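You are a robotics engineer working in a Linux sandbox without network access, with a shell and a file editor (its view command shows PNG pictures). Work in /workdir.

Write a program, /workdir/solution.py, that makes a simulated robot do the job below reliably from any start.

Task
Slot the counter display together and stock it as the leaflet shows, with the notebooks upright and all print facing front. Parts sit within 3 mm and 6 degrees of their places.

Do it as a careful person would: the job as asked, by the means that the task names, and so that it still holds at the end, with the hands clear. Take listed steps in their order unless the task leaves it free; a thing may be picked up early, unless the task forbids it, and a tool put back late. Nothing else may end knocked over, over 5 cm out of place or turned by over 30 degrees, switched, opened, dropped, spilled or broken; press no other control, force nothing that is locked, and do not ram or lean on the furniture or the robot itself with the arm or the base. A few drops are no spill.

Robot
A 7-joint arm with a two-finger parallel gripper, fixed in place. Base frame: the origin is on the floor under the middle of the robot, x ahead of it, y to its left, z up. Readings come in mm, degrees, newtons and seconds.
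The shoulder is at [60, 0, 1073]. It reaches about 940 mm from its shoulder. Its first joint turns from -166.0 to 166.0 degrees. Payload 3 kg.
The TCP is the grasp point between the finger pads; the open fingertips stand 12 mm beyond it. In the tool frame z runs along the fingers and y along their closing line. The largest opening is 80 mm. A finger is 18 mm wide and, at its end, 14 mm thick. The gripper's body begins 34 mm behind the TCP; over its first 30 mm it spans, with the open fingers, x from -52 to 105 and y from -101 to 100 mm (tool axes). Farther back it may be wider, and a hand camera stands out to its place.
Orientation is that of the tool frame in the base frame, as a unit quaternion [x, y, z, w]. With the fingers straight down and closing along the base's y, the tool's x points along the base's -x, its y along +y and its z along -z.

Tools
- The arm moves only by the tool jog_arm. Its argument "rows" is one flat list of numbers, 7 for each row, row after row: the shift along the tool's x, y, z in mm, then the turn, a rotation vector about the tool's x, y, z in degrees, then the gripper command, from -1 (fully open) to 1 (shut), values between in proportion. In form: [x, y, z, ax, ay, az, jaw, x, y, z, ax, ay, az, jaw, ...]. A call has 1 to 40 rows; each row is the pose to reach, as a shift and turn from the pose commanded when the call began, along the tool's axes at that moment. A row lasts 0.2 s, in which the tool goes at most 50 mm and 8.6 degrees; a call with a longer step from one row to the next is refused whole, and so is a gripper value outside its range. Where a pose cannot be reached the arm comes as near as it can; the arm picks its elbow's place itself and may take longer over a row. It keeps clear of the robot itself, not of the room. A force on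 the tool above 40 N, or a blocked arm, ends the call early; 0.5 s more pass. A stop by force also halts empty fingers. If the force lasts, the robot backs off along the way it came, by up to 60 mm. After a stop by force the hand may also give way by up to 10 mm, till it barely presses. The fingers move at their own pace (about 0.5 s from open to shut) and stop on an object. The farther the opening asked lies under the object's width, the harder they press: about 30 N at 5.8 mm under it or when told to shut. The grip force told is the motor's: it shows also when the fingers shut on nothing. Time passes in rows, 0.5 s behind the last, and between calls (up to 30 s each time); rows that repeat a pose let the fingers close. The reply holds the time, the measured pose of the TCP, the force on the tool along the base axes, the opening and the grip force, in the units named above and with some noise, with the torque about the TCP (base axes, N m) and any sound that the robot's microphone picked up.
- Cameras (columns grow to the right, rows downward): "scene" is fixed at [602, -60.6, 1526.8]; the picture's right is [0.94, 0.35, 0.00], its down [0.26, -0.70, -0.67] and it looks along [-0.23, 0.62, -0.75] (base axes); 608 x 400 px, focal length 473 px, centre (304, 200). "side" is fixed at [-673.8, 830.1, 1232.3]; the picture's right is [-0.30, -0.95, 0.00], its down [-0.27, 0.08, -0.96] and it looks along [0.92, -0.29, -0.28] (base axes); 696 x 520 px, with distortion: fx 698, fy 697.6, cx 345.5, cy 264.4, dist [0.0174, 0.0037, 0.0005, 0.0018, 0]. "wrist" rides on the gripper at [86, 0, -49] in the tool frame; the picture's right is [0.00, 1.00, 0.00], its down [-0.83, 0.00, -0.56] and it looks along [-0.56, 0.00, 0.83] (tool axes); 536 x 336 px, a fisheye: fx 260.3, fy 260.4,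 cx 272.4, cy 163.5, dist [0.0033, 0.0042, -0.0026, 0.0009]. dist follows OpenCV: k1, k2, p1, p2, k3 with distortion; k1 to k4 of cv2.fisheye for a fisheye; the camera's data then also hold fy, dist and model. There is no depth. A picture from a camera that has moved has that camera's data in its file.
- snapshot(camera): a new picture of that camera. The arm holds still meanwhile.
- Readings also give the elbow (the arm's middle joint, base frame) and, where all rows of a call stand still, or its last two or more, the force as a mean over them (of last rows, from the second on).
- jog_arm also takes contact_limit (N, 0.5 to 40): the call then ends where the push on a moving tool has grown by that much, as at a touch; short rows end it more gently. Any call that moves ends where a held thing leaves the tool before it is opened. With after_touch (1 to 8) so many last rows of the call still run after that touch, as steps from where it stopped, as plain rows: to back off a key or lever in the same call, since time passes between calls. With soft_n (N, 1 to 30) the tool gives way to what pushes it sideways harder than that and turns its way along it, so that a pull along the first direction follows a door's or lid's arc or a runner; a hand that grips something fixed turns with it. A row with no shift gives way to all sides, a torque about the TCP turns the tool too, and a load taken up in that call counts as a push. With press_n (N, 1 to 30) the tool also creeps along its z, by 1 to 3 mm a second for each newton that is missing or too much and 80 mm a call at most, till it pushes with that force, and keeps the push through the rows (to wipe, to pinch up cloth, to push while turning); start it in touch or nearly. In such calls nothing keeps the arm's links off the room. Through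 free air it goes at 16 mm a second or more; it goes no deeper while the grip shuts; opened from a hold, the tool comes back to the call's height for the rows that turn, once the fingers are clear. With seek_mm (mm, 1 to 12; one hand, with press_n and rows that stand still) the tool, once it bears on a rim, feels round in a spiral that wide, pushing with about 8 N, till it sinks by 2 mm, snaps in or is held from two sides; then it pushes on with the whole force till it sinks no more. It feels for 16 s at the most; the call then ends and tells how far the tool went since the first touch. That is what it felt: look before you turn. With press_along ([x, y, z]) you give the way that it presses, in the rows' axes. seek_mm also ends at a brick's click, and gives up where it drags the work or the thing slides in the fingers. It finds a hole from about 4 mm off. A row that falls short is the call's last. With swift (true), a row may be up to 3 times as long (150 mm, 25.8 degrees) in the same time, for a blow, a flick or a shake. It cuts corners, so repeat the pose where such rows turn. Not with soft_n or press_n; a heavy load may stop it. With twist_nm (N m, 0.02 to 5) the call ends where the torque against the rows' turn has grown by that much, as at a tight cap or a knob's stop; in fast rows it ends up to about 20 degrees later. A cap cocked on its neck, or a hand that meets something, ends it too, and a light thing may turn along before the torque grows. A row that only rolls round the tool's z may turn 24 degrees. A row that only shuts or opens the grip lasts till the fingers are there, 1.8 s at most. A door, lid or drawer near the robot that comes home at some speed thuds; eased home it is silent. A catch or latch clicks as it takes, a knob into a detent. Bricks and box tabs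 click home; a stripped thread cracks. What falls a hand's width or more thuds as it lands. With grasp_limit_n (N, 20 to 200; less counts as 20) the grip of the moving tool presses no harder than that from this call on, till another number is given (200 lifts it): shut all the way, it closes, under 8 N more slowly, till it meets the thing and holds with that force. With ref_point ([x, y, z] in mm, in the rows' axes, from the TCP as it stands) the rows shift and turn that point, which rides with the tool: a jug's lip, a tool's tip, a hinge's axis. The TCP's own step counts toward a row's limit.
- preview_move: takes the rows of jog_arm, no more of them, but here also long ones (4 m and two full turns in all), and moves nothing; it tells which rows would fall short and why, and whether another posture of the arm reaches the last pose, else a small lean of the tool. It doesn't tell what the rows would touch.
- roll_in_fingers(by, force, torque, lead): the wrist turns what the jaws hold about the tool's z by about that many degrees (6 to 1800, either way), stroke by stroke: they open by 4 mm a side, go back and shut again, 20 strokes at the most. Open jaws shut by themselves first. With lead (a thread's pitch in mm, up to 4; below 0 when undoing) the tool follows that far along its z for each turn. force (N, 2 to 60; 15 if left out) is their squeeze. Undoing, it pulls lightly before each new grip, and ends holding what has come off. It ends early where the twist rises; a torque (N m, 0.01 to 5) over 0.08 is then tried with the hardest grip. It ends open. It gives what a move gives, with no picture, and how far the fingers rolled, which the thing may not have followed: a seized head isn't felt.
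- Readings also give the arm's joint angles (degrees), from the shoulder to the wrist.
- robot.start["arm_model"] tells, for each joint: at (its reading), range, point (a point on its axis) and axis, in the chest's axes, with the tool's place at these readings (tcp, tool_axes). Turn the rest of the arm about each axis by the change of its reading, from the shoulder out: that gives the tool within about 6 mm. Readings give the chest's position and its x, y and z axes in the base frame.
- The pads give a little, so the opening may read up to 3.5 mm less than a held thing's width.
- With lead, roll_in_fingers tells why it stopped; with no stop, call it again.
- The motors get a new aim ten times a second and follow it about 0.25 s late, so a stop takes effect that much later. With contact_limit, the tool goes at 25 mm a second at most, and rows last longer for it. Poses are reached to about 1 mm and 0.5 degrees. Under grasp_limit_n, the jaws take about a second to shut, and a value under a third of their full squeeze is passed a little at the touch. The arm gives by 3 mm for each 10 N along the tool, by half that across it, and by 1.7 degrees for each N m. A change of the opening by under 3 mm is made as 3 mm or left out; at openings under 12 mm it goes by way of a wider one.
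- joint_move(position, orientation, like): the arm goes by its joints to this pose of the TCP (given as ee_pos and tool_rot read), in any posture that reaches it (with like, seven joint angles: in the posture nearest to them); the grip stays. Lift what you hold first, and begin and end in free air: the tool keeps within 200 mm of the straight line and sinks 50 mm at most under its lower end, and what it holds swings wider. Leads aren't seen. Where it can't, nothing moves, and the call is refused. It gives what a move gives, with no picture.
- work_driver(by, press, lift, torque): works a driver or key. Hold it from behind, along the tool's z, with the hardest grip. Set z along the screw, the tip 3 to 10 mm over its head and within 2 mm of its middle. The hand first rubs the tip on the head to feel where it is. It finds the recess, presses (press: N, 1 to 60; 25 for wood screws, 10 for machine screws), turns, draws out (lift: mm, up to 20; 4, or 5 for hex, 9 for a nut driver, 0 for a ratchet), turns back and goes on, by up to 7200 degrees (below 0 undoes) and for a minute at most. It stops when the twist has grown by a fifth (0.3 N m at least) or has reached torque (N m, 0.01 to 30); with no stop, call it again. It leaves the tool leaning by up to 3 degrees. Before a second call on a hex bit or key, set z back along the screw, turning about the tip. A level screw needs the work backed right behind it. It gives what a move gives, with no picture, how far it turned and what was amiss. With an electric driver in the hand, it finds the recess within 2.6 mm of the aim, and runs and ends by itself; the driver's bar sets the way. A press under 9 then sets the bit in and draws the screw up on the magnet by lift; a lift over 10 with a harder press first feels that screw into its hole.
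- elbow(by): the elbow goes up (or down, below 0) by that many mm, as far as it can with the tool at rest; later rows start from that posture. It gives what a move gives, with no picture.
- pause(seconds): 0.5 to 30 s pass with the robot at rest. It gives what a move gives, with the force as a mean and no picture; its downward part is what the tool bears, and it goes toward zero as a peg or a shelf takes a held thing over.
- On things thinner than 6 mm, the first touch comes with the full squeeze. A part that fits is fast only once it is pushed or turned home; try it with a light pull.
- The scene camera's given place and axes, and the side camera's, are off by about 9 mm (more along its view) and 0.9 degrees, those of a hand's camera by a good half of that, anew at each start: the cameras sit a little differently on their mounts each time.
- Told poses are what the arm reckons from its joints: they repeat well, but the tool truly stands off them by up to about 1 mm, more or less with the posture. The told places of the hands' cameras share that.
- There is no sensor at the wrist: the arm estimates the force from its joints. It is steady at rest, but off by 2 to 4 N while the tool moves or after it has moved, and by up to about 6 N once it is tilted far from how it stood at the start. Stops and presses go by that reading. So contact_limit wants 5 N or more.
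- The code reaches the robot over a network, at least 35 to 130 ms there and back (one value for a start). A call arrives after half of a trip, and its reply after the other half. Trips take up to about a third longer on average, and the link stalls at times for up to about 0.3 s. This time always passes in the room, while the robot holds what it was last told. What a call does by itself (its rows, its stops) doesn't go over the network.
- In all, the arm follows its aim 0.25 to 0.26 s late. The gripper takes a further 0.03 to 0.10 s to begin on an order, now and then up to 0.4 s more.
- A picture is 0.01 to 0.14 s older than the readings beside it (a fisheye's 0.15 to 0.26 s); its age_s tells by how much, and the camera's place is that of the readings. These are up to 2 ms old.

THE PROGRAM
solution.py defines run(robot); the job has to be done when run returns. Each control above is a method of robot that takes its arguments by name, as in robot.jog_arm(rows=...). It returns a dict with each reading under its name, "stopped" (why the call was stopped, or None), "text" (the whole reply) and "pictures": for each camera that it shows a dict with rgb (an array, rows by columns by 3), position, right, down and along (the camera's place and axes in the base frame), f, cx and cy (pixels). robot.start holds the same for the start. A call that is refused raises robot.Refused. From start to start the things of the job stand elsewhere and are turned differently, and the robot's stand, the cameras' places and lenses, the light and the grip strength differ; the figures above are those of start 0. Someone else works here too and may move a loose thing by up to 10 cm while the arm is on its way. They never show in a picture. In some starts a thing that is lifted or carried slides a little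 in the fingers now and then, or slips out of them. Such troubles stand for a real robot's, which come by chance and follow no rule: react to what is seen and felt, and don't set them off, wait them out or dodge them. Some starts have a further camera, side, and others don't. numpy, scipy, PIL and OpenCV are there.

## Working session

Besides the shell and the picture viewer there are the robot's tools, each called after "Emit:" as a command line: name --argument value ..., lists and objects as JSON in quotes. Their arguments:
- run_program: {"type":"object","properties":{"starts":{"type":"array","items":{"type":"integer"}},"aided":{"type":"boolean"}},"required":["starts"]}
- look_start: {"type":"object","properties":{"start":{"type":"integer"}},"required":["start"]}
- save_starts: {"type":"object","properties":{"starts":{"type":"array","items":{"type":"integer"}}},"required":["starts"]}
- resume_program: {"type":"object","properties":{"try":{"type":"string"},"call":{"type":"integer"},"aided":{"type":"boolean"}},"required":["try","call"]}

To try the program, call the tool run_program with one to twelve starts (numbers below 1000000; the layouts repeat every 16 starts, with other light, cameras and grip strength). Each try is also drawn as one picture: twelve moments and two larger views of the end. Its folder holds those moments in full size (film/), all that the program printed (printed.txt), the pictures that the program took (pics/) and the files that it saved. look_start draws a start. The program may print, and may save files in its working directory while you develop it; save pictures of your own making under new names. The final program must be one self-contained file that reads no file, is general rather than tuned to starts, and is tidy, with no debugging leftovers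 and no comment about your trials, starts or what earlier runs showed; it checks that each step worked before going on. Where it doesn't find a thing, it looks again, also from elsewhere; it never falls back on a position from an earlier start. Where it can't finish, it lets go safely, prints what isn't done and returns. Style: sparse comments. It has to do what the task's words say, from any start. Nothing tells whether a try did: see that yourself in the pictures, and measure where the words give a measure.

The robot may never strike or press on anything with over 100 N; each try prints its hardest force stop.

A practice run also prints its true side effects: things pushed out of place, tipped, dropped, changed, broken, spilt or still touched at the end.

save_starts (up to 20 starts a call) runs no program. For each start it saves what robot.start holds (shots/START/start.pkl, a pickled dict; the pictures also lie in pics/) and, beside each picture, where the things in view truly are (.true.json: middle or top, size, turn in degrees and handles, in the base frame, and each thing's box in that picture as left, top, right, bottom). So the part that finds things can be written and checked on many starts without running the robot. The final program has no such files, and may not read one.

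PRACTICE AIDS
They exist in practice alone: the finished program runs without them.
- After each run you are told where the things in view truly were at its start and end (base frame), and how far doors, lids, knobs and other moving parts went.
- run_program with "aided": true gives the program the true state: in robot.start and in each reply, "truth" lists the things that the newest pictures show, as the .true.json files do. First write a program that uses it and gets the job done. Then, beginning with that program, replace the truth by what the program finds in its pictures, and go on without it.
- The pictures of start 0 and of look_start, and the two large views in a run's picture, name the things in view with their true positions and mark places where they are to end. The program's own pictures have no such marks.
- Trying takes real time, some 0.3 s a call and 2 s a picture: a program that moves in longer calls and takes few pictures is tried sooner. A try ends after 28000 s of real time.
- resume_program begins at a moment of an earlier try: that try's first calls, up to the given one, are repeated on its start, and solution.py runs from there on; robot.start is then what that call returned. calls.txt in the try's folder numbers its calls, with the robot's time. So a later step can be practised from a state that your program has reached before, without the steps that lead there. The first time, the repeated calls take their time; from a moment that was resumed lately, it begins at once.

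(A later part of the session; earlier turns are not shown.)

```bash
cd /workdir; ls; ls dev; wc -l dev/p*.py; cat dev/p1_geo.py
```

```text
dev
pics
runs
shots
solution.py
start0
tmp
build.py
fits.pkl
hooks.txt
lib.py
o1.txt
o2.txt
p1_geo.py
p2_vis.py
p3_find.py
p4_arm.py
p5_job.py
s14.pkl
s14b.pkl
show.py
t1.py
t10.py
t11.py
t12.py
t13.py
t2.py
t3.py
t4.py
t5.py
t6.py
t7.py
t8.py
t9.py
  298 dev/p1_geo.py
  190 dev/p2_vis.py
  127 dev/p3_find.py
  178 dev/p4_arm.py
  416 dev/p5_job.py
 1209 total
"""Slots the counter display together and stocks it, guided by the wrist camera.

Lengths are mm and angles degrees. A part's own frame has x along its width, y through
its thickness (print faces -y) and z up from its foot.
"""
import itertools

import cv2
import numpy as np
from scipy.ndimage import gaussian_filter1d
from scipy.spatial import ConvexHull
from scipy.spatial.transform import Rotation

TABLE = 740.0
SHOULDER = np.array([60.0, 0.0, 1073.0])

# Colours as they look beside the table's, which gives the white balance.
COLOURS = {
    "table": (110, 114, 126), "plinth": (190, 172, 160), "slot": (55, 47, 43), "face": (205, 165, 124),
    "edge": (116, 86, 66), "holder": (86, 63, 50), "orange": (245, 155, 70), "post": (185, 143, 113),
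    "green": (72, 145, 100), "blue": (70, 92, 168), "red": (172, 46, 84), "black": (60, 56, 61),
    "pages": (190, 174, 178), "paper": (225, 205, 198), "pad": (60, 57, 58), "finger": (190, 182, 184),
}
MATERIALS = list(COLOURS)
PALETTE = np.array(list(COLOURS.values()), np.float32)


# ---------------------------------------------------------------- poses

def pose(shift=(0, 0, 0), turn=(0, 0, 0)):
    m = np.eye(4)
    m[:3, :3] = Rotation.from_rotvec(np.asarray(turn, float), degrees=True).as_matrix()
    m[:3, 3] = shift
    return m


def standing(x, y, z, yaw=0.0):
    return pose((x, y, z), (0, 0, yaw))


def inverse(m):
    return np.linalg.inv(m)


def carry(m, points):
    return np.asarray(points, float) @ m[:3, :3].T + m[:3, 3]


def twist(m):
    return np.r_[m[:3, 3], Rotation.from_matrix(m[:3, :3]).as_rotvec(degrees=True)]


def heading(m):
    return np.degrees(np.arctan2(m[1, 0], m[0, 0]))


def bearing(p):
    return np.degrees(np.arctan2(p[1] - SHOULDER[1], p[0] - SHOULDER[0]))


def radius(p):
    return np.hypot(p[0] - SHOULDER[0], p[1] - SHOULDER[1])


def polar(azimuth, r, z):
    a = np.radians(azimuth)
    return np.array([SHOULDER[0] + r * np.cos(a), SHOULDER[1] + r * np.sin(a), z])


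def wrap(angle):
    return (angle + 180) % 360 - 180


def unit(v):
    return v / (np.linalg.norm(v, axis=-1, keepdims=True) + 1e-9)


# ---------------------------------------------------------------- shapes

class Solid:
    """A convex piece; its faces across y have one material, the others another."""
    PLANES = 14

    def __init__(self, corners, face, rim=None):
        self.corners = np.array(corners, float)
        equations = ConvexHull(self.corners).equations
        planes = equations[np.unique(equations.round(3) + 0.0, axis=0, return_index=True)[1]]
        on = np.abs(self.corners @ planes[:, :3].T + planes[:, 3]) < 1e-3
        self.edges = [(self.corners[i], self.corners[j])
                      for i, j in itertools.combinations(range(len(on)), 2) if (on[i] & on[j]).sum() > 1]
        self.planes = planes[np.arange(self.PLANES) % len(planes)]
        self.material = np.where(np.abs(self.planes[:, 1]) > 0.99, MATERIALS.index(face), MATERIALS.index(rim or face))


def plate(outline, y=(-2, 2), face="face", rim="edge"):
    return Solid([(x, side, z) for x, z in outline for side in y], face, rim)


def block(x, y, z, face, rim=None):
    return Solid(list(itertools.product(x, y, z)), face, rim)


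def peg(x, y, rings, material, sides=12):
    turns = (np.arange(sides) + 0.5) * 2 * np.pi / sides
    return Solid([(x + r * np.cos(a), y + r * np.sin(a), z) for r, z in rings for a in turns], material)


def mirrored(outline):
    return [[(side * x, z) for x, z in outline] for side in (-1, 1)]


SLOT_X, SLOT_Y, HOLE_X, HOLE_Y, PLINTH_TOP = 90.0, -13.0, 60.0, 32.0, 22.0
PITCH, GAP = 17.0, 2.25
POST_Y = 5.75


def plinth_shape():
    top = (PLINTH_TOP, PLINTH_TOP + 0.02)
    solids = [block((-112, 112), (-55, 55), (0, PLINTH_TOP), "plinth")]
    for s in (-1, 1):
        solids += [block((s * 5, s * 84), (-9.5, 0.5), (PLINTH_TOP, 52), "plinth"),
                   block((s * SLOT_X - 2.3, s * SLOT_X + 2.3), (SLOT_Y - 25.3, SLOT_Y + 25.3), top, "slot"),
                   peg(s * HOLE_X, HOLE_Y, [(4.3, z) for z in top], "slot")]
    return solids


def side_shape():
    a, b = PITCH - GAP, PITCH + GAP
    return [plate(outline) for outline in (
        [(-23.5, 0), (23.5, 0), (25, 1.5), (25, 14), (-25, 14), (-25, 1.5)],
        [(-34, 14), (34, 14), (34, 34), (-34, 34)],
        [(-34, 34), (-b, 34), (-b, 68), (-b - 1, 72.6), (-34, 52)],
        [(-a, 34), (-GAP, 34), (-GAP, 93), (-GAP - 1, 98), (1 - a, 82.4), (-a, 76)],
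        [(GAP, 34), (a, 34), (a, 113), (a - 1, 118), (10, 118), (GAP + 1, 107.9), (GAP, 102)],
        [(b, 34), (34, 34), (34, 118), (b + 1, 118), (b, 113)])]


def cross_shape(height):
    a, b = SLOT_X - GAP, SLOT_X + GAP
    outlines = [[(1 - a, 0), (a - 1, 0), (a, 4), (a, 20), (-a, 20), (-a, 4)],
                [(-104, 20), (104, 20), (104, 36), (-104, 36)]]
    outlines += mirrored([(b + 1, 0), (104, 0), (104, 20), (b, 20), (b, 4)])
    outlines += mirrored([(GAP, 36), (104, 36), (104, height - 5), (99, height), (GAP + 1, height), (GAP, height - 4)])
    return [plate(outline) for outline in outlines]


def divider_shape():
    a, b = PITCH - GAP, PITCH + GAP
    outlines = [[(-30, 16), (30, 16), (30, 105), (0, 105), (-30, 40)]]
    outlines += mirrored([(b + 1, 0), (30, 0), (30, 16), (b, 16), (b, 4)])
    outlines += mirrored([(GAP + 1, 0), (a - 1, 0), (a, 4), (a, 16), (GAP, 16), (GAP, 4)])
    return [plate(outline) for outline in outlines]


def notebook_shape(colour):
    layers = ((-4.05, -3.7), colour), ((-3.7, 3.7), "pages"), ((3.7, 4.05), colour)
    return [block((-36, 40.3), y, (0, 127), material) for y, material in layers]


def header_shape():
    solids = [block((-95, 95), (-2 - POST_Y, 2 - POST_Y), (178, 244), "orange")]
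    for x in (-HOLE_X, HOLE_X):
        solids += [peg(x, 0, [(3.9, 4), (3.9, 214)], "post", 8), peg(x, 0, [(2, 0), (3.9, 4)], "post", 8)]
    return solids


def holder_shape(grooves):
    solids = [block((-112, 112), (-110, 110), (0, 8), "holder")]
    for y, width in grooves:
        solids += [block((-108, 108), (y + s * width / 2, y + s * (width / 2 + 8)), (8, 24), "holder") for s in (-1, 1)]
    return solids


def leaflet_shape():
    lean = pose(turn=(-30, 0, 0))
    return [Solid(carry(lean, list(itertools.product((-213, 213), (0, 3), (0, 305)))), "paper")]


def finger_shape(opening):
    solids, g = [], opening / 2
    for s in (-1, 1):
        shank = ((8.1, -6), (15, -6), (18, -21), (27, -21), (18, -40), (27, -40))
        solids += [block((-8.45, 8.45), (s * g, s * (g + 9.4)), (-5.95, 9.45), "pad"),
                   block((-8.45, 8.45), (s * (g + 9.4), s * (g + 14)), (-5.95, 9.45), "finger"),
                   Solid([(x, s * (g + y), z) for x in (-8.45, 8.45) for y, z in shank[:4]], "finger"),
                   Solid([(x, s * (g + y), z) for x in (-10, 10) for y, z in shank[2:]], "finger")]
    return solids


class Body:
    """A rigid thing, posed in its parent's frame. It may stand off its rest pose by about play."""

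    def __init__(self, name, solids, parent=None, rest=None, play=(0.6, 0.3, 0.2, 1.5, 0.2, 0.2)):
        self.name, self.play = name, play
        self.put(parent, rest)
        self.reshape(solids)

    def put(self, parent, rest):
        self.parent, self.rest, self.local = parent, rest, rest

    def reshape(self, solids):
        self.solids = solids
        self.planes = np.array([s.planes for s in solids])
        self.material = np.array([s.material for s in solids])
        self.corners = np.vstack([s.corners for s in solids])
        self.edges = np.array([(a, b) for s in solids for a, b in s.edges if np.linalg.norm(b - a) > 1.5])
        self.skin = self.surface()

    def edge_points(self, eye, spacing, near):
        """Points along the edges with their directions, about spacing radians apart as seen from eye or from near."""
        a, b = self.edges[:, 0], self.edges[:, 1]
        eye = carry(inverse(self.world), eye)
        angle = np.minimum(np.linalg.norm(unit(a - eye) - unit(b - eye), axis=1), np.linalg.norm(a - b, axis=1) / near) / spacing
        count = np.where(angle > 0.3, np.ceil(angle).astype(int) + 1, 0)
        edge = np.repeat(np.arange(len(a)), count)
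        share = (np.arange(len(edge)) - (np.cumsum(count) - count)[edge] + 1) / (count[edge] + 1)
        return a[edge] + share[:, None] * (b - a)[edge], unit(b - a)[edge]

    def surface(self, spacing=7.0):
        points = []
        for solid in self.solids:
            for a, b, c in solid.corners[ConvexHull(solid.corners).simplices]:
                n, m = (int(np.linalg.norm(d - a) / spacing * 2) + 1 for d in (b, c))
                u, v = np.meshgrid(np.linspace(0, 1, n + 1), np.linspace(0, 1, m + 1))
                points.append((a + u[..., None] * (b - a) + v[..., None] * (c - a))[u + v < 1.001])
        points = np.vstack(points)
        return points[np.unique(np.floor(points / spacing), axis=0, return_index=True)[1]]

    @property
    def world(self):
        return self.local if self.parent is None else self.parent.world @ self.local

    def within(self, other):
        return self is other or (self.parent is not None and self.parent.within(other))


def cast(bodies, origin, rays):
    """Follows unit rays to the first surface: its distance, body, material and normal."""
    down = np.minimum(rays[:, 2], -1e-3)
    depth = (TABLE - origin[2]) / down
    owner, material = np.full(len(rays), -1), np.zeros(len(rays), int)
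    normal = np.tile([0.0, 0.0, 1.0], (len(rays), 1))
    for index, body in enumerate(bodies):
        m = body.world
        start, along = carry(inverse(m), origin), rays @ m[:3, :3] + 1e-12
        t0, t1 = (body.corners.min(0) - start) / along, (body.corners.max(0) - start) / along
        near = np.flatnonzero(np.maximum(np.minimum(t0, t1).max(1), 0) <= np.maximum(t0, t1).min(1))
        if not len(near):
            continue
        slope = np.einsum("ni,spi->nsp", along[near], body.planes[..., :3])
        t = -(body.planes[..., :3] @ start + body.planes[..., 3]) / slope
        entries = np.where(slope < 0, t, -np.inf)
        entry = entries.max(2)
        entry[(entry <= 0) | (entry > np.where(slope > 0, t, np.inf).min(2))] = np.inf
        solid, row = entry.argmin(1), np.arange(len(near))
        first = entry[row, solid] < depth[near]
        hit, solid, row = near[first], solid[first], row[first]
        face = entries[row, solid].argmax(1)
        depth[hit], owner[hit], material[hit] = entry[row, solid], index, body.material[solid, face]
        normal[hit] = body.planes[solid, face, :3] @ m[:3, :3].T
    return depth, owner, material, normal


class Scene:
    """What is known of the work place."""

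    def __init__(self):
        self.plinth = Body("plinth", plinth_shape())
        self.book_holder = Body("book holder", holder_shape([(-90, 4.8), (-35, 4.8), (25, 9.6), (90, 9.6)]))
        self.board_holder = Body("board holder", holder_shape([(-90, 4.8), (-35, 4.8), (25, 4.8)])
                                 + [block((-80, 80), (75.5, 105), (8, 40), "holder")])
        self.leaflet = Body("leaflet", leaflet_shape())
        self.hand, self.opening = Body("hand", finger_shape(0)), -1
        books, boards = self.book_holder, self.board_holder
        self.sides = [Body("side board", side_shape(), books, standing(x, -90, 8)) for x in (-58, 58)]
        self.divider = Body("divider", divider_shape(), books, standing(0, -35, 8))
        self.notebooks = [Body(colour + " notebook", notebook_shape(colour), books, standing(x, y, 8), (1.5, 1, 0.2, 1.5, 0.2, 1))
                          for colour, x, y in (("green", -57, 25), ("blue", 57, 25), ("black", -57, 90), ("red", 57, 90))]
        self.boards = [Body(name + " cross board", cross_shape(height), boards, standing(0, y, 8))
                       for name, height, y in (("low", 48, -90), ("medium", 74, -35), ("tall", 100, 25))]
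        self.header = Body("header", header_shape(), boards, standing(0, 90, 8), (1, 1, 1, 1.5, 0.3, 0.5))
        self.parts = self.sides + self.boards + [self.divider] + self.notebooks + [self.header]
        self.bases = [self.plinth, books, boards, self.leaflet]

    def set_hand(self, where, opening):
        if opening != self.opening:
            self.hand.reshape(finger_shape(opening))
            out = np.abs(self.hand.edges[..., 1]).max(1) - opening / 2
            self.hand.edges = self.hand.edges[(out > 1) & (out < 10)]  # only the pads' outer edges are sharp
            self.opening = opening
        self.hand.local = where

    def known(self):
        return [b for b in self.bases + self.parts + [self.hand]
                if b.local is not None and (b.parent is None or b.parent.local is not None)]

    def group(self, base):
        return [b for b in self.bases + self.parts if b.within(base)]
```

```bash
cd /workdir; cat dev/p2_vis.py
```

```text
# ---------------------------------------------------------------- seeing

class Lens:
    """The wrist camera's error on its mount, as a pose in the camera's frame."""

    def __init__(self):
        self.local, self.rest = np.eye(4), None


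class View:
    """One picture of the wrist camera, with the pose of the hand that took it."""

    def __init__(self, picture, lens, hand, opening):
        self.image = picture["rgb"].astype(np.float32)
        self.lens, self.hand, self.opening = lens, hand, opening
        self.told = pose(picture["position"])
        u, _, vt = np.linalg.svd(np.array([picture["right"], picture["down"], picture["along"]], float).T)
        self.told[:3, :3] = u @ vt
        self.focal = np.array([picture["f"], picture.get("fy", picture["f"])])
        self.centre = np.array([picture["cx"], picture["cy"]])
        self.dist = picture["dist"]

    @property
    def camera(self):
        return self.told @ self.lens.local

    def project(self, points):
        q = carry(inverse(self.camera), points)
        r = np.hypot(q[..., 0], q[..., 1]) + 1e-9
        angle = np.arctan2(r, q[..., 2])
        bent = angle * np.polyval(list(self.dist[::-1]) + [1], np.minimum(angle, 1.3) ** 2)
        return q[..., :2] * (bent / r)[..., None] * self.focal + self.centre

    def inside(self, uv, margin=4):
        height, width = self.image.shape[:2]
        in_circle = np.linalg.norm((uv - self.centre) / self.focal, axis=-1) < 1.02
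        return in_circle & (uv > margin).all(-1) & (uv < (width - 1 - margin, height - 1 - margin)).all(-1)

    def sample(self, uv, image=None):
        uv = uv.astype(np.float32)
        return cv2.remap(self.image if image is None else image, uv[..., 0], uv[..., 1], cv2.INTER_LINEAR,
                         borderMode=cv2.BORDER_REPLICATE)


class Edges:
    """The edges that some bodies should show in a view, and the picture's profile across each.

    Offsets are in pixels, which are widened for what is closer than NEAR unless the hand holds it.
    """
    STEP, NEAR = 0.25, 140.0

    def __init__(self, scene, view, bodies, reach):
        self.view, self.bodies = view, bodies
        scene.set_hand(view.hand, view.opening)
        eye, pixel = view.camera[:3, 3], 1 / view.focal[0]
        near = np.array([1 if b.within(scene.hand) else self.NEAR for b in bodies])
        samples = [b.edge_points(eye, 4 * pixel, n) for b, n in zip(bodies, near)]
        self.owner = np.concatenate([np.full(len(p), k) for k, (p, _) in enumerate(samples)])
        self.local = np.vstack([p for p, _ in samples])
        tangent = np.vstack([t @ b.world[:3, :3].T for b, (_, t) in zip(bodies, samples)])
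        points = self.points()
        across = np.cross(unit(points - eye), tangent)
        keep = np.flatnonzero(view.inside(view.project(points)) & (np.linalg.norm(across, axis=1) > 0.1))
        points, across, tangent = points[keep], unit(across[keep]), tangent[keep]

        distance, rays, known = np.linalg.norm(points - eye, axis=1), unit(points - eye), scene.known()
        scale = np.maximum(near[self.owner[keep]] / distance, 1)[:, None]
        seen = cast(known, eye, rays)[0] > distance - 0.5
        sides = (cast(known, eye, unit(rays + k * pixel * scale * across)) for k in (-0.9, 0.9))
        depths, _, materials, normals = zip(*sides)
        seen &= np.abs(np.array(depths) - distance).min(0) < 6 * pixel * scale[:, 0] * distance
        left, right = (PALETTE[m] * (0.78 + 0.22 * n[:, 2:].clip(-0.5, 1)) for m, n in zip(materials, normals))
        crease = materials[0] == materials[1]
        change = np.where(crease[:, None], 0.2 * left * ((normals[0] * normals[1]).sum(1) < 0.6)[:, None], right - left)
        contrast = np.linalg.norm(change, axis=1) / ((left + right).mean(1) / 2 + 15)
        use = seen & (contrast > 0.2)
        self.owner, self.local = self.owner[keep[use]], self.local[keep[use]]
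        points, across, tangent, change, contrast, crease, scale = (
            v[use] for v in (points, across, tangent, change, contrast, crease, scale))
        self.weight = np.minimum(contrast / 0.8, 1)

        self.uv = view.project(points)
        along = unit(view.project(points + 0.1 * tangent) - self.uv)
        normal = along[:, ::-1] * (-1, 1)
        normal *= np.sign(((view.project(points + 0.1 * across) - self.uv) * normal).sum(1))[:, None]
        self.normal, self.offsets = normal / scale, np.arange(-reach - 3, reach + 3.01, self.STEP)
        self.slope = self.strength = np.zeros((0, len(self.offsets)))
        if len(points):
            track = self.uv[:, None] + self.offsets[:, None] * (normal * scale)[:, None]
            profile = sum(view.sample(track + k * along[:, None]) for k in (-0.8, 0, 0.8)) / 3
            gradient = gaussian_filter1d(profile, 0.6 / self.STEP, axis=1, order=1) / self.STEP
            level = gaussian_filter1d(profile.mean(2), 1.5 / self.STEP, axis=1) + 15
            self.slope = (gradient * unit(change)[:, None]).sum(2)
            self.slope[crease] = np.abs(self.slope[crease])
            agreement = (self.slope / (np.linalg.norm(gradient, axis=2) + 1e-3)).clip(0, 1)
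            self.strength = (self.slope * agreement / level / contrast[:, None] / 0.2).clip(0, 1) * view.inside(track, 1)

    def points(self):
        points = np.zeros_like(self.local)
        for k, body in enumerate(self.bodies):
            points[self.owner == k] = carry(body.world, self.local[self.owner == k])
        return points

    def shifts(self):
        return ((self.view.project(self.points()) - self.uv) * self.normal).sum(1)

    def jacobian(self, thing, pivot):
        """Pixels across each edge for each mm and degree that a body, or the lens, moves in its frame."""
        points = self.points()
        if isinstance(thing, Lens):
            frame, follows = self.view.camera, -np.ones(len(points))
        else:
            frame, follows = thing.world @ pose(pivot), np.array([b.within(thing) for b in self.bodies])[self.owner]
        here = self.view.project(points)
        slopes = np.stack([((self.view.project(points + 0.01 * axis) - here) * self.normal).sum(1) * 100
                           for axis in frame[:3, :3].T], 1)
        arms = carry(inverse(frame), points)
        return np.c_[slopes, np.radians(np.cross(arms, slopes))] * follows[:, None]

    def match(self, window):
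        """The nearest fitting edge in the picture for each point: its offset and how sure it is."""
        slope, expected = self.slope, self.shifts()
        peak = np.zeros(slope.shape, bool)
        peak[:, 1:-1] = (slope[:, 1:-1] >= slope[:, :-2]) & (slope[:, 1:-1] > slope[:, 2:])
        away = (self.offsets - expected[:, None]) / window
        best = (peak * self.strength * np.exp(-away ** 2 / 2) * (np.abs(away) < 2)).argmax(1).clip(1, slope.shape[1] - 2)
        row = np.arange(len(best))
        a, b, c = (slope[row, best + k] for k in (-1, 0, 1))
        found = self.offsets[best] + self.STEP * (0.5 * (a - c) / np.minimum(a - 2 * b + c, -1e-6)).clip(-1, 1)
        sure = self.strength[row, best] * peak[row, best] * (np.abs(away[row, best]) < 2)
        return found, np.where(sure > 0.2, sure, 0)

    def support(self, body=None):
        """The share of the expected edges that the picture shows where they should be."""
        found, sure = self.match(1.0)
        weight = self.weight * (1 if body is None else self.owner == self.bodies.index(body))
        good = (sure > 0.25) & (np.abs(found - self.shifts()) < 0.9)
        return (weight * good).sum() / (weight.sum() + 2)


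def nudge(thing, step, pivot=(0, 0, 0)):
    thing.local = thing.local @ pose(pivot) @ pose(step[:3], step[3:]) @ pose(-np.asarray(pivot))


def search(scene, view, body, spans, pivot=(0, 0, 0), reach=24):
    """Moves a body to where its edges fit best, within spans of shift and turn."""
    edges = Edges(scene, view, scene.group(body), reach)
    if len(edges.uv) < 8:
        return
    pick = np.linspace(0, len(edges.uv) - 1, min(len(edges.uv), 500)).astype(int)
    jacobian = edges.jacobian(body, pivot)[pick]
    pixels = np.sqrt((jacobian ** 2).mean(0)) * spans
    axes = [np.linspace(-s, s, 2 * int(np.clip(np.ceil(n / 0.9), 1, 14)) + 1) if s else [0] for s, n in zip(spans, pixels)]
    steps = np.array(list(itertools.product(*axes)), np.float32)
    strength = gaussian_filter1d(edges.strength[pick], 0.5 / edges.STEP, axis=1) * edges.weight[pick, None]
    strength[:, [0, -1]] = 0
    index = np.rint((steps @ jacobian.T.astype(np.float32) - edges.offsets[0]) / edges.STEP).astype(np.int32)
    score = strength[np.arange(len(pick)), index.clip(0, len(edges.offsets) - 1)].sum(1)
    score *= 1 - 0.04 * np.linalg.norm(steps / np.maximum(spans, 1e-6), axis=1)
    nudge(body, steps[score.argmax()], pivot)


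def offset(thing, pivot=(0, 0, 0)):
    """How far a part is shifted at pivot, and turned, from its rest pose."""
    return twist(pose(-np.asarray(pivot)) @ inverse(thing.rest) @ thing.local @ pose(pivot))


def refine(scene, views, freedom, windows=(2.0, 1.0, 0.7), pivot=(0, 0, 0), also=()):
    """Fits poses to the edges in the views. freedom gives each thing's likely error in shift and turn."""
    things = list(freedom)
    bodies = [b for b in scene.known() if any(b.within(t) for t in things)] + list(also)
    sigma = np.maximum(np.concatenate([freedom[t] for t in things]), 1e-3)
    total = np.concatenate([np.zeros(6) if t.rest is None else offset(t, pivot) for t in things])
    for window in windows:
        sets = [Edges(scene, view, bodies, 2 * window + 1) for view in views]
        jacobian = np.vstack([np.hstack([e.jacobian(t, pivot) for t in things]) for e in sets])
        matches = [e.match(window) for e in sets]
        gap = np.concatenate([found for found, _ in matches])
        weight = np.concatenate([sure * e.weight for (_, sure), e in zip(matches, sets)])
        step = np.zeros(len(sigma))
        for _ in range(6):
            w = weight / (1 + ((gap - jacobian @ step) / (0.5 * window)) ** 2) / 0.6 ** 2
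            normal = jacobian.T @ (jacobian * w[:, None]) + np.diag(sigma ** -2)
            step = np.linalg.solve(normal, jacobian.T @ (w * gap) - total / sigma ** 2)
        total += step
        for thing, part in zip(things, step.reshape(-1, 6)):
            nudge(thing, part, pivot)
    return sets
```

```bash
cd /workdir; cat dev/p3_find.py; cat dev/p4_arm.py
```

```text
TONE = np.array([[1, 1, 1], [3, 0, -3], [-1.5, 3, -1.5]], np.float32) / 3
KINDS = {"edge": "holder", "face": "holder", "post": "holder", "pages": "plinth", "slot": "plinth"}
CELL = 6.0
MOUNT = (4, 4, 7, 0.6, 0.6, 0.6)


def tones(view):
    """Log brightness and two log colour ratios of each pixel, taken against the table's."""
    logs = np.log(cv2.GaussianBlur(view.image, (0, 0), 0.8) + 8) @ TONE.T
    ring = np.array([[polar(a, r, TABLE) for r in range(380, 900, 15)] for a in range(0, 360, 2)])
    uv = view.project(ring)
    ground = view.sample(uv, logs)[view.inside(uv)]
    table = np.median(ground[ground[:, 1] <= np.quantile(ground[:, 1], 0.25)], 0)
    for _ in range(3):
        table = np.median(ground[(np.abs(ground - table) <= (0.6, 0.07, 0.07)).all(1)], 0)
    return logs - table


def likeness(tone, material):
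    """How much each pixel looks like a material, from 0 to 1."""
    shade = 0.8 if material in ("green", "blue", "red", "black", "orange", "paper", "face") else 1.0
    centre = TONE @ np.log((np.array(COLOURS[material]) * shade + 8) / (np.array(COLOURS["table"]) + 8))
    spread = np.array([0.35, 0.07, 0.05]) + np.array([0, 0.13, 0.13]) * np.linalg.norm(centre[1:])
    away = (tone - centre) / spread
    if material == "holder":
        away[..., 0] -= away[..., 0].clip(0, 2)
    like = np.exp(-0.5 * (away ** 2).sum(-1)).astype(np.float32)
    if material == "paper":
        busy = cv2.blur(np.abs(tone[..., 0] - cv2.blur(tone[..., 0], (7, 7))), (21, 21))
        like = cv2.blur(like, (5, 5)) * (busy / 0.06).clip(0, 1) * 1.5
    return like


def unhidden(scene, view):
    """A mask of the pixels that neither the fingers nor what they hold cover."""
    scene.set_hand(view.hand, view.opening)
    covered = np.zeros(view.image.shape[:2], np.uint8)
    for body in (b for b in scene.known() if b.within(scene.hand)):
        for solid in body.solids:
            outline = cv2.convexHull(view.project(carry(body.world, solid.corners)).astype(np.int32))
            cv2.fillConvexPoly(covered, outline, 1)
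    return 1 - cv2.dilate(covered, np.ones((13, 13), np.uint8)).astype(np.float32)


def template(scene, base, eye):
    """Points on a standing thing and on the table round it, with what each should look like from eye."""
    bodies = scene.group(base)
    lo, hi = base.corners.min(0) - 14, base.corners.max(0) + 14
    ring = [(x, y, 0) for x in np.linspace(lo[0], hi[0], 25) for y in (lo[1], hi[1])]
    ring += [(x, y, 0) for y in np.linspace(lo[1], hi[1], 25) for x in (lo[0], hi[0])]
    if base is scene.leaflet:
        ring = [p for p in ring if p[1] < 100]
    points = np.vstack([carry(b.world, b.skin) for b in bodies] + [carry(base.world, ring)])
    if base is scene.leaflet:
        points = points[points[:, 2] < TABLE + 130]
    distance = np.linalg.norm(points - eye, axis=1)
    depth, _, material, _ = cast(bodies, eye, unit(points - eye))
    kinds = np.array([KINDS.get(m, m) for m in MATERIALS])[material]
    seen = np.abs(depth - distance) < 1
    seen[:-len(ring)] &= kinds[:-len(ring)] != "table"
    local, entries = carry(inverse(base.world), points), []
    for kind in np.unique(kinds[seen]):
        mine = local[seen & (kinds == kind)]
        count = min(len(mine), 60 if kind == "table" else int(4 * np.sqrt(len(mine))))
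        entries += [(kind, p) for p in mine[np.random.default_rng(0).permutation(len(mine))[:count]]]
    return entries


def candidates(scene, views, entries, centre, span, count):
    """The best few places and headings on the table for a template."""
    half, margin = int(span / CELL), int(270 / CELL)
    ticks = np.arange(-half - margin, half + margin + 1) * CELL
    grid = np.stack(np.meshgrid(centre[0] + ticks, centre[1] + ticks, indexing="ij"), -1)
    likes = [{kind: likeness(tone, kind) for kind in {k for k, _ in entries}} for tone in map(tones, views)]
    masks, maps, levels = [unhidden(scene, v) for v in views], {}, {}
    for kind, p in entries:
        level = round(p[2] / 12) * 12
        if level not in levels:
            points = np.dstack([grid, np.full(grid.shape[:2], TABLE + level)])
            levels[level] = [(uv, v.inside(uv) * v.sample(uv, mask))
                             for v, mask in zip(views, masks) for uv in [v.project(points)]]
        if (kind, level) not in maps:
            total = sum(v.sample(uv, like[kind]) * ok for v, like, (uv, ok) in zip(views, likes, levels[level]))
            maps[kind, level] = ((total + 0.03) / (sum(ok for _, ok in levels[level]) + 0.1)).astype(np.float32)
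    places = np.array([p for _, p in entries])
    groups = np.array([int(kind == "table") for kind, _ in entries])
    yaws, size = np.arange(0, 360, 5), 2 * half + 1
    score = np.zeros((len(yaws), size, size), np.float32)
    for layer, yaw in zip(score, yaws):
        cells = np.rint(carry(standing(0, 0, 0, yaw), places)[:, :2] / CELL).astype(int) + margin
        sums = np.zeros((2, size, size), np.float32)
        for (kind, p), group, (i, j) in zip(entries, groups, cells):
            sums[group] += maps[kind, round(p[2] / 12) * 12][i:i + size, j:j + size]
        layer += np.sqrt(sums.prod(0) / np.bincount(groups).prod())
    found = []
    for _ in range(count):
        k, i, j = np.unravel_index(score.argmax(), score.shape)
        found.append((score[k, i, j], standing(*grid[i + margin, j + margin], TABLE, yaws[k])))
        score[(k + np.arange(-4, 5)) % len(yaws), max(i - 6, 0):i + 7, max(j - 6, 0):j + 7] = 0
    return found


def find(scene, views, base, calibrated=True):
    """Searches the views for a thing that stands on the table; tells whether it was found."""
    before, lens = base.local, views[0].lens
    if before is None:
        base.local = standing(0, 0, TABLE)
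        eye = np.array([0, 0 if base is scene.plinth else -300 if base is scene.leaflet else -150, TABLE + 420])
        centre, span = np.mean([v.hand[:2, 3] for v in views], 0), 620
    else:
        eye, centre, span = views[-1].camera[:3, 3], before[:2, 3], 170
    mount, results = lens.local, []
    for colour_score, guess in candidates(scene, views, template(scene, base, eye), centre, span, 6):
        base.local = guess
        view = min(views, key=lambda v: np.linalg.norm(v.project(guess[:3, 3] + (0, 0, 30)) - v.centre))
        search(scene, view, base, (14, 14, 0, 0, 0, 6))
        freedom = {base: (10, 10, 0, 0, 0, 5)} | ({} if calibrated else {lens: MOUNT})
        edges, = refine(scene, [view], freedom, (3, 2, 1))
        results.append((edges.support(), colour_score, base.local))
        lens.local = mount
    support, colour_score, best = max(results, key=lambda r: r[0] + r[1])
    note("find", base.name, [r[:2] for r in results])  #D
    found = support > 0.5 and colour_score > 0.4
    base.local = best if found else before
    return found


# ---------------------------------------------------------------- moving

DOWN = np.diag([-1.0, 1, -1, 1])
STRETCH = 706.0
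HAND_BOXES = np.array([
    [(-28, -101, -107), (28, 101, -34)],   # body
    [(-55, -25, -85), (-28, 25, -45)],
    [(75, -18, -82), (113, 18, -44)],      # camera
    [(28, -15, -95), (95, 15, -68)],
    [(-48, -90, -165), (48, 90, -107)],    # last link
], float)


class Trouble(Exception):
    """A step went wrong; it may be tried again."""


def pointing_down(position, yaw, lean=0.0):
    """A hand pose whose camera looks towards yaw; lean swings the fingers that way."""
    return standing(*position, yaw) @ pose(turn=(0, -lean, 0)) @ DOWN


def shifted(m, x=0.0, y=0.0, z=0.0):
    return pose((x, y, z)) @ m


def coordinates(hand):
    """Azimuth, radius, height, yaw from the azimuth, and tilt: smooth to move in for this arm."""
    axis = np.cross((0, 0, -1), hand[:3, 2])
    tilt = unit(axis) * np.degrees(np.arctan2(np.linalg.norm(axis), -hand[2, 2]))
    yaw, azimuth = heading(pose(turn=-tilt) @ hand @ DOWN), bearing(hand[:3, 3])
    return np.r_[azimuth, radius(hand[:3, 3]), hand[2, 3], wrap(yaw - azimuth - 45) + 45,
                 carry(standing(0, 0, 0, -yaw), tilt)[:2]]


def from_coordinates(c):
    return standing(*polar(*c[:3]), c[0] + c[3]) @ pose(turn=(c[4], c[5], 0)) @ DOWN


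def between(start, goal, step, eased=False):
    """Poses from start (left out) to goal, at most step mm or a fifth as many degrees apart."""
    a, b = coordinates(start), coordinates(goal)
    d = b - a
    length = np.linalg.norm([np.radians(d[0]) * max(a[1], b[1]), d[1], d[2]])
    count = max(1, int(np.ceil(max(length / step, np.linalg.norm([d[0] + d[3], d[4], d[5]]) * 5 / step))))
    speeds = np.r_[0.3, 0.7, np.ones(count - 2), 0.7, 0.3] if eased and count > 2 else np.ones(count)
    return [from_coordinates(a + d * share) for share in np.cumsum(speeds) / speeds.sum()]


def links(hand):
    """Where the flange, wrist and elbow would be with the elbow up."""
    axis = hand[:3, 2]
    flange = hand[:3, 3] - 207 * axis
    forearm = flange - SHOULDER
    for _ in range(3):
        wrist = flange - 88 * unit(forearm - forearm @ axis * axis)
        span, way = np.linalg.norm(wrist - SHOULDER), unit(wrist - SHOULDER)
        along = (327 ** 2 - 393 ** 2 + span ** 2) / (2 * span)
        elbow = SHOULDER + along * way + np.sqrt(max(327 ** 2 - along ** 2, 0)) * unit((0, 0, 1) - way[2] * way)
        forearm = wrist - elbow
    return flange, wrist, elbow


def in_reach(hand):
    flange, wrist, _ = links(hand)
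    x, y, _ = (wrist - flange) @ hand[:3, :3]
    turns = wrap(np.degrees(np.arctan2(y, x)) - 45), coordinates(hand)[3] - 45
    return np.linalg.norm(wrist - SHOULDER) < STRETCH and np.abs(turns).max() < 154


def pulled_in(hand):
    """The pose, drawn towards the robot as far as the arm's length asks."""
    c = coordinates(hand)
    while np.linalg.norm(links(from_coordinates(c))[1] - SHOULDER) > STRETCH - 12 and c[1] > 300:
        c[1] -= 8
    return from_coordinates(c)


def box_distance(points, lo, hi):
    out = np.maximum(lo - points, points - hi)
    return (np.linalg.norm(out.clip(0), axis=-1) + out.max(-1).clip(None, 0)).min(initial=99)


def clearance(hand, cloud, load=None):
    """How far the hand, the wrist and a load (body, pose in the hand) stay from the points."""
    near = cloud[np.linalg.norm(cloud - hand[:3, 3], axis=1) < 380]
    gaps = [box_distance(carry(inverse(hand), near)[:, None], HAND_BOXES[:, 0], HAND_BOXES[:, 1])]
    for a, b in itertools.pairwise(links(hand)):
        along = ((near - a) @ (b - a) / ((b - a) @ (b - a))).clip(0, 1)
        gaps.append(np.linalg.norm(near - a - along[:, None] * (b - a), axis=1).min(initial=999) - 62)
    if load:
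        body, local = load
        gaps.append(box_distance(carry(inverse(hand @ local), near), body.corners.min(0), body.corners.max(0)) + 4)
    return min(gaps)


def way_clearance(poses, cloud, load=None, enough=-99):
    least = 99
    for hand in [poses[0]] + [h for a, b in itertools.pairwise(poses) for h in between(a, b, 16)]:
        least = min(least, clearance(hand, cloud, load) if in_reach(hand) else -99)
        if least <= enough:
            break
    return least


def way_out(low, height, cloud, load=None):
    """The clearest way from a pose among the things up to the travelling height, and its clearance."""
    wanted = min(clearance(low, cloud, load) - 1, 18)
    best, best_gap = [low], -99
    sidesteps = [(0, 0)] + [(d, a) for d in (35, 70, 110) for a in range(0, 360, 45)]
    for distance, angle in sidesteps:
        a = np.radians(coordinates(low)[[0, 3]].sum() + angle)
        aside = shifted(low, distance * np.cos(a), distance * np.sin(a))
        top = pulled_in(shifted(aside, z=max(height - low[2, 3], 0)))
        way = [low] + [aside] * (distance > 0) + [top]
        gap = way_clearance(way, cloud, load, best_gap + 3)
        if gap > best_gap + 3:
            best, best_gap = way, gap
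        if best_gap >= wanted:
            break
    return best, best_gap


class Arm:
    def __init__(self, robot):
        self.robot, self.reading = robot, robot.start
        self.lens, self.fix, self.jaw = Lens(), np.eye(4), -1.0
        self.mount = inverse(self.read_pose()) @ View(robot.start["pictures"]["wrist"], self.lens, None, 0).told

    def read_pose(self):
        m = pose(self.reading["ee_pos"])
        m[:3, :3] = Rotation.from_quat(self.reading["tool_rot"]).as_matrix()
        return m

    @property
    def pose(self):
        """The hand's pose, made to agree with the camera's in the last picture."""
        return self.read_pose() @ self.fix

    @property
    def opening(self):
        return self.reading["opening"]

    def look(self):
        view = View(self.robot.snapshot(camera="wrist")["pictures"]["wrist"], self.lens, None, self.opening)
        view.hand, view.read = view.told @ inverse(self.mount), self.read_pose()
        self.fix = inverse(view.read) @ view.hand
        return view

    def follow(self, poses, **options):
        """Runs through the poses; tells whether nothing stopped the arm."""
        while poses:
            here = self.pose
            turned = [abs((coordinates(p) - coordinates(here))[[0, 3]].sum()) > 150 for p in poses[:39]]
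            count = turned.index(True) if any(turned) else len(turned)
            part, poses = poses[:count], poses[count:]
            rows = [np.r_[twist(inverse(here) @ p), self.jaw] for p in part + part[-1:]]
            self.reading = self.robot.jog_arm(rows=np.ravel(rows).tolist(), **options)
            if self.reading["stopped"] or "out of reach" in self.reading["text"]:
                note("stop", self.reading["stopped"] or "out of reach", self.reading["ee_pos"], self.reading["wrist_force"])  #D
                return False
        return True

    def move(self, *goals, step=40):
        way = [p for a, b in itertools.pairwise((self.pose,) + goals) for p in between(a, b, step, eased=True)]
        if not self.follow(way):
            raise Trouble(self.reading["stopped"] or "out of reach")

    def feel(self, *goals, force=7):
        """Moves slowly until something is touched; tells whether the goal was reached without a touch."""
        way = [p for a, b in itertools.pairwise((self.pose,) + goals) for p in between(a, b, 4)]
        return self.follow(way, contact_limit=force)

    def grip(self, opening):
        self.jaw = 1 - opening / 40
        self.reading = self.robot.jog_arm(rows=[0, 0, 0, 0, 0, 0, self.jaw] * 3)
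```

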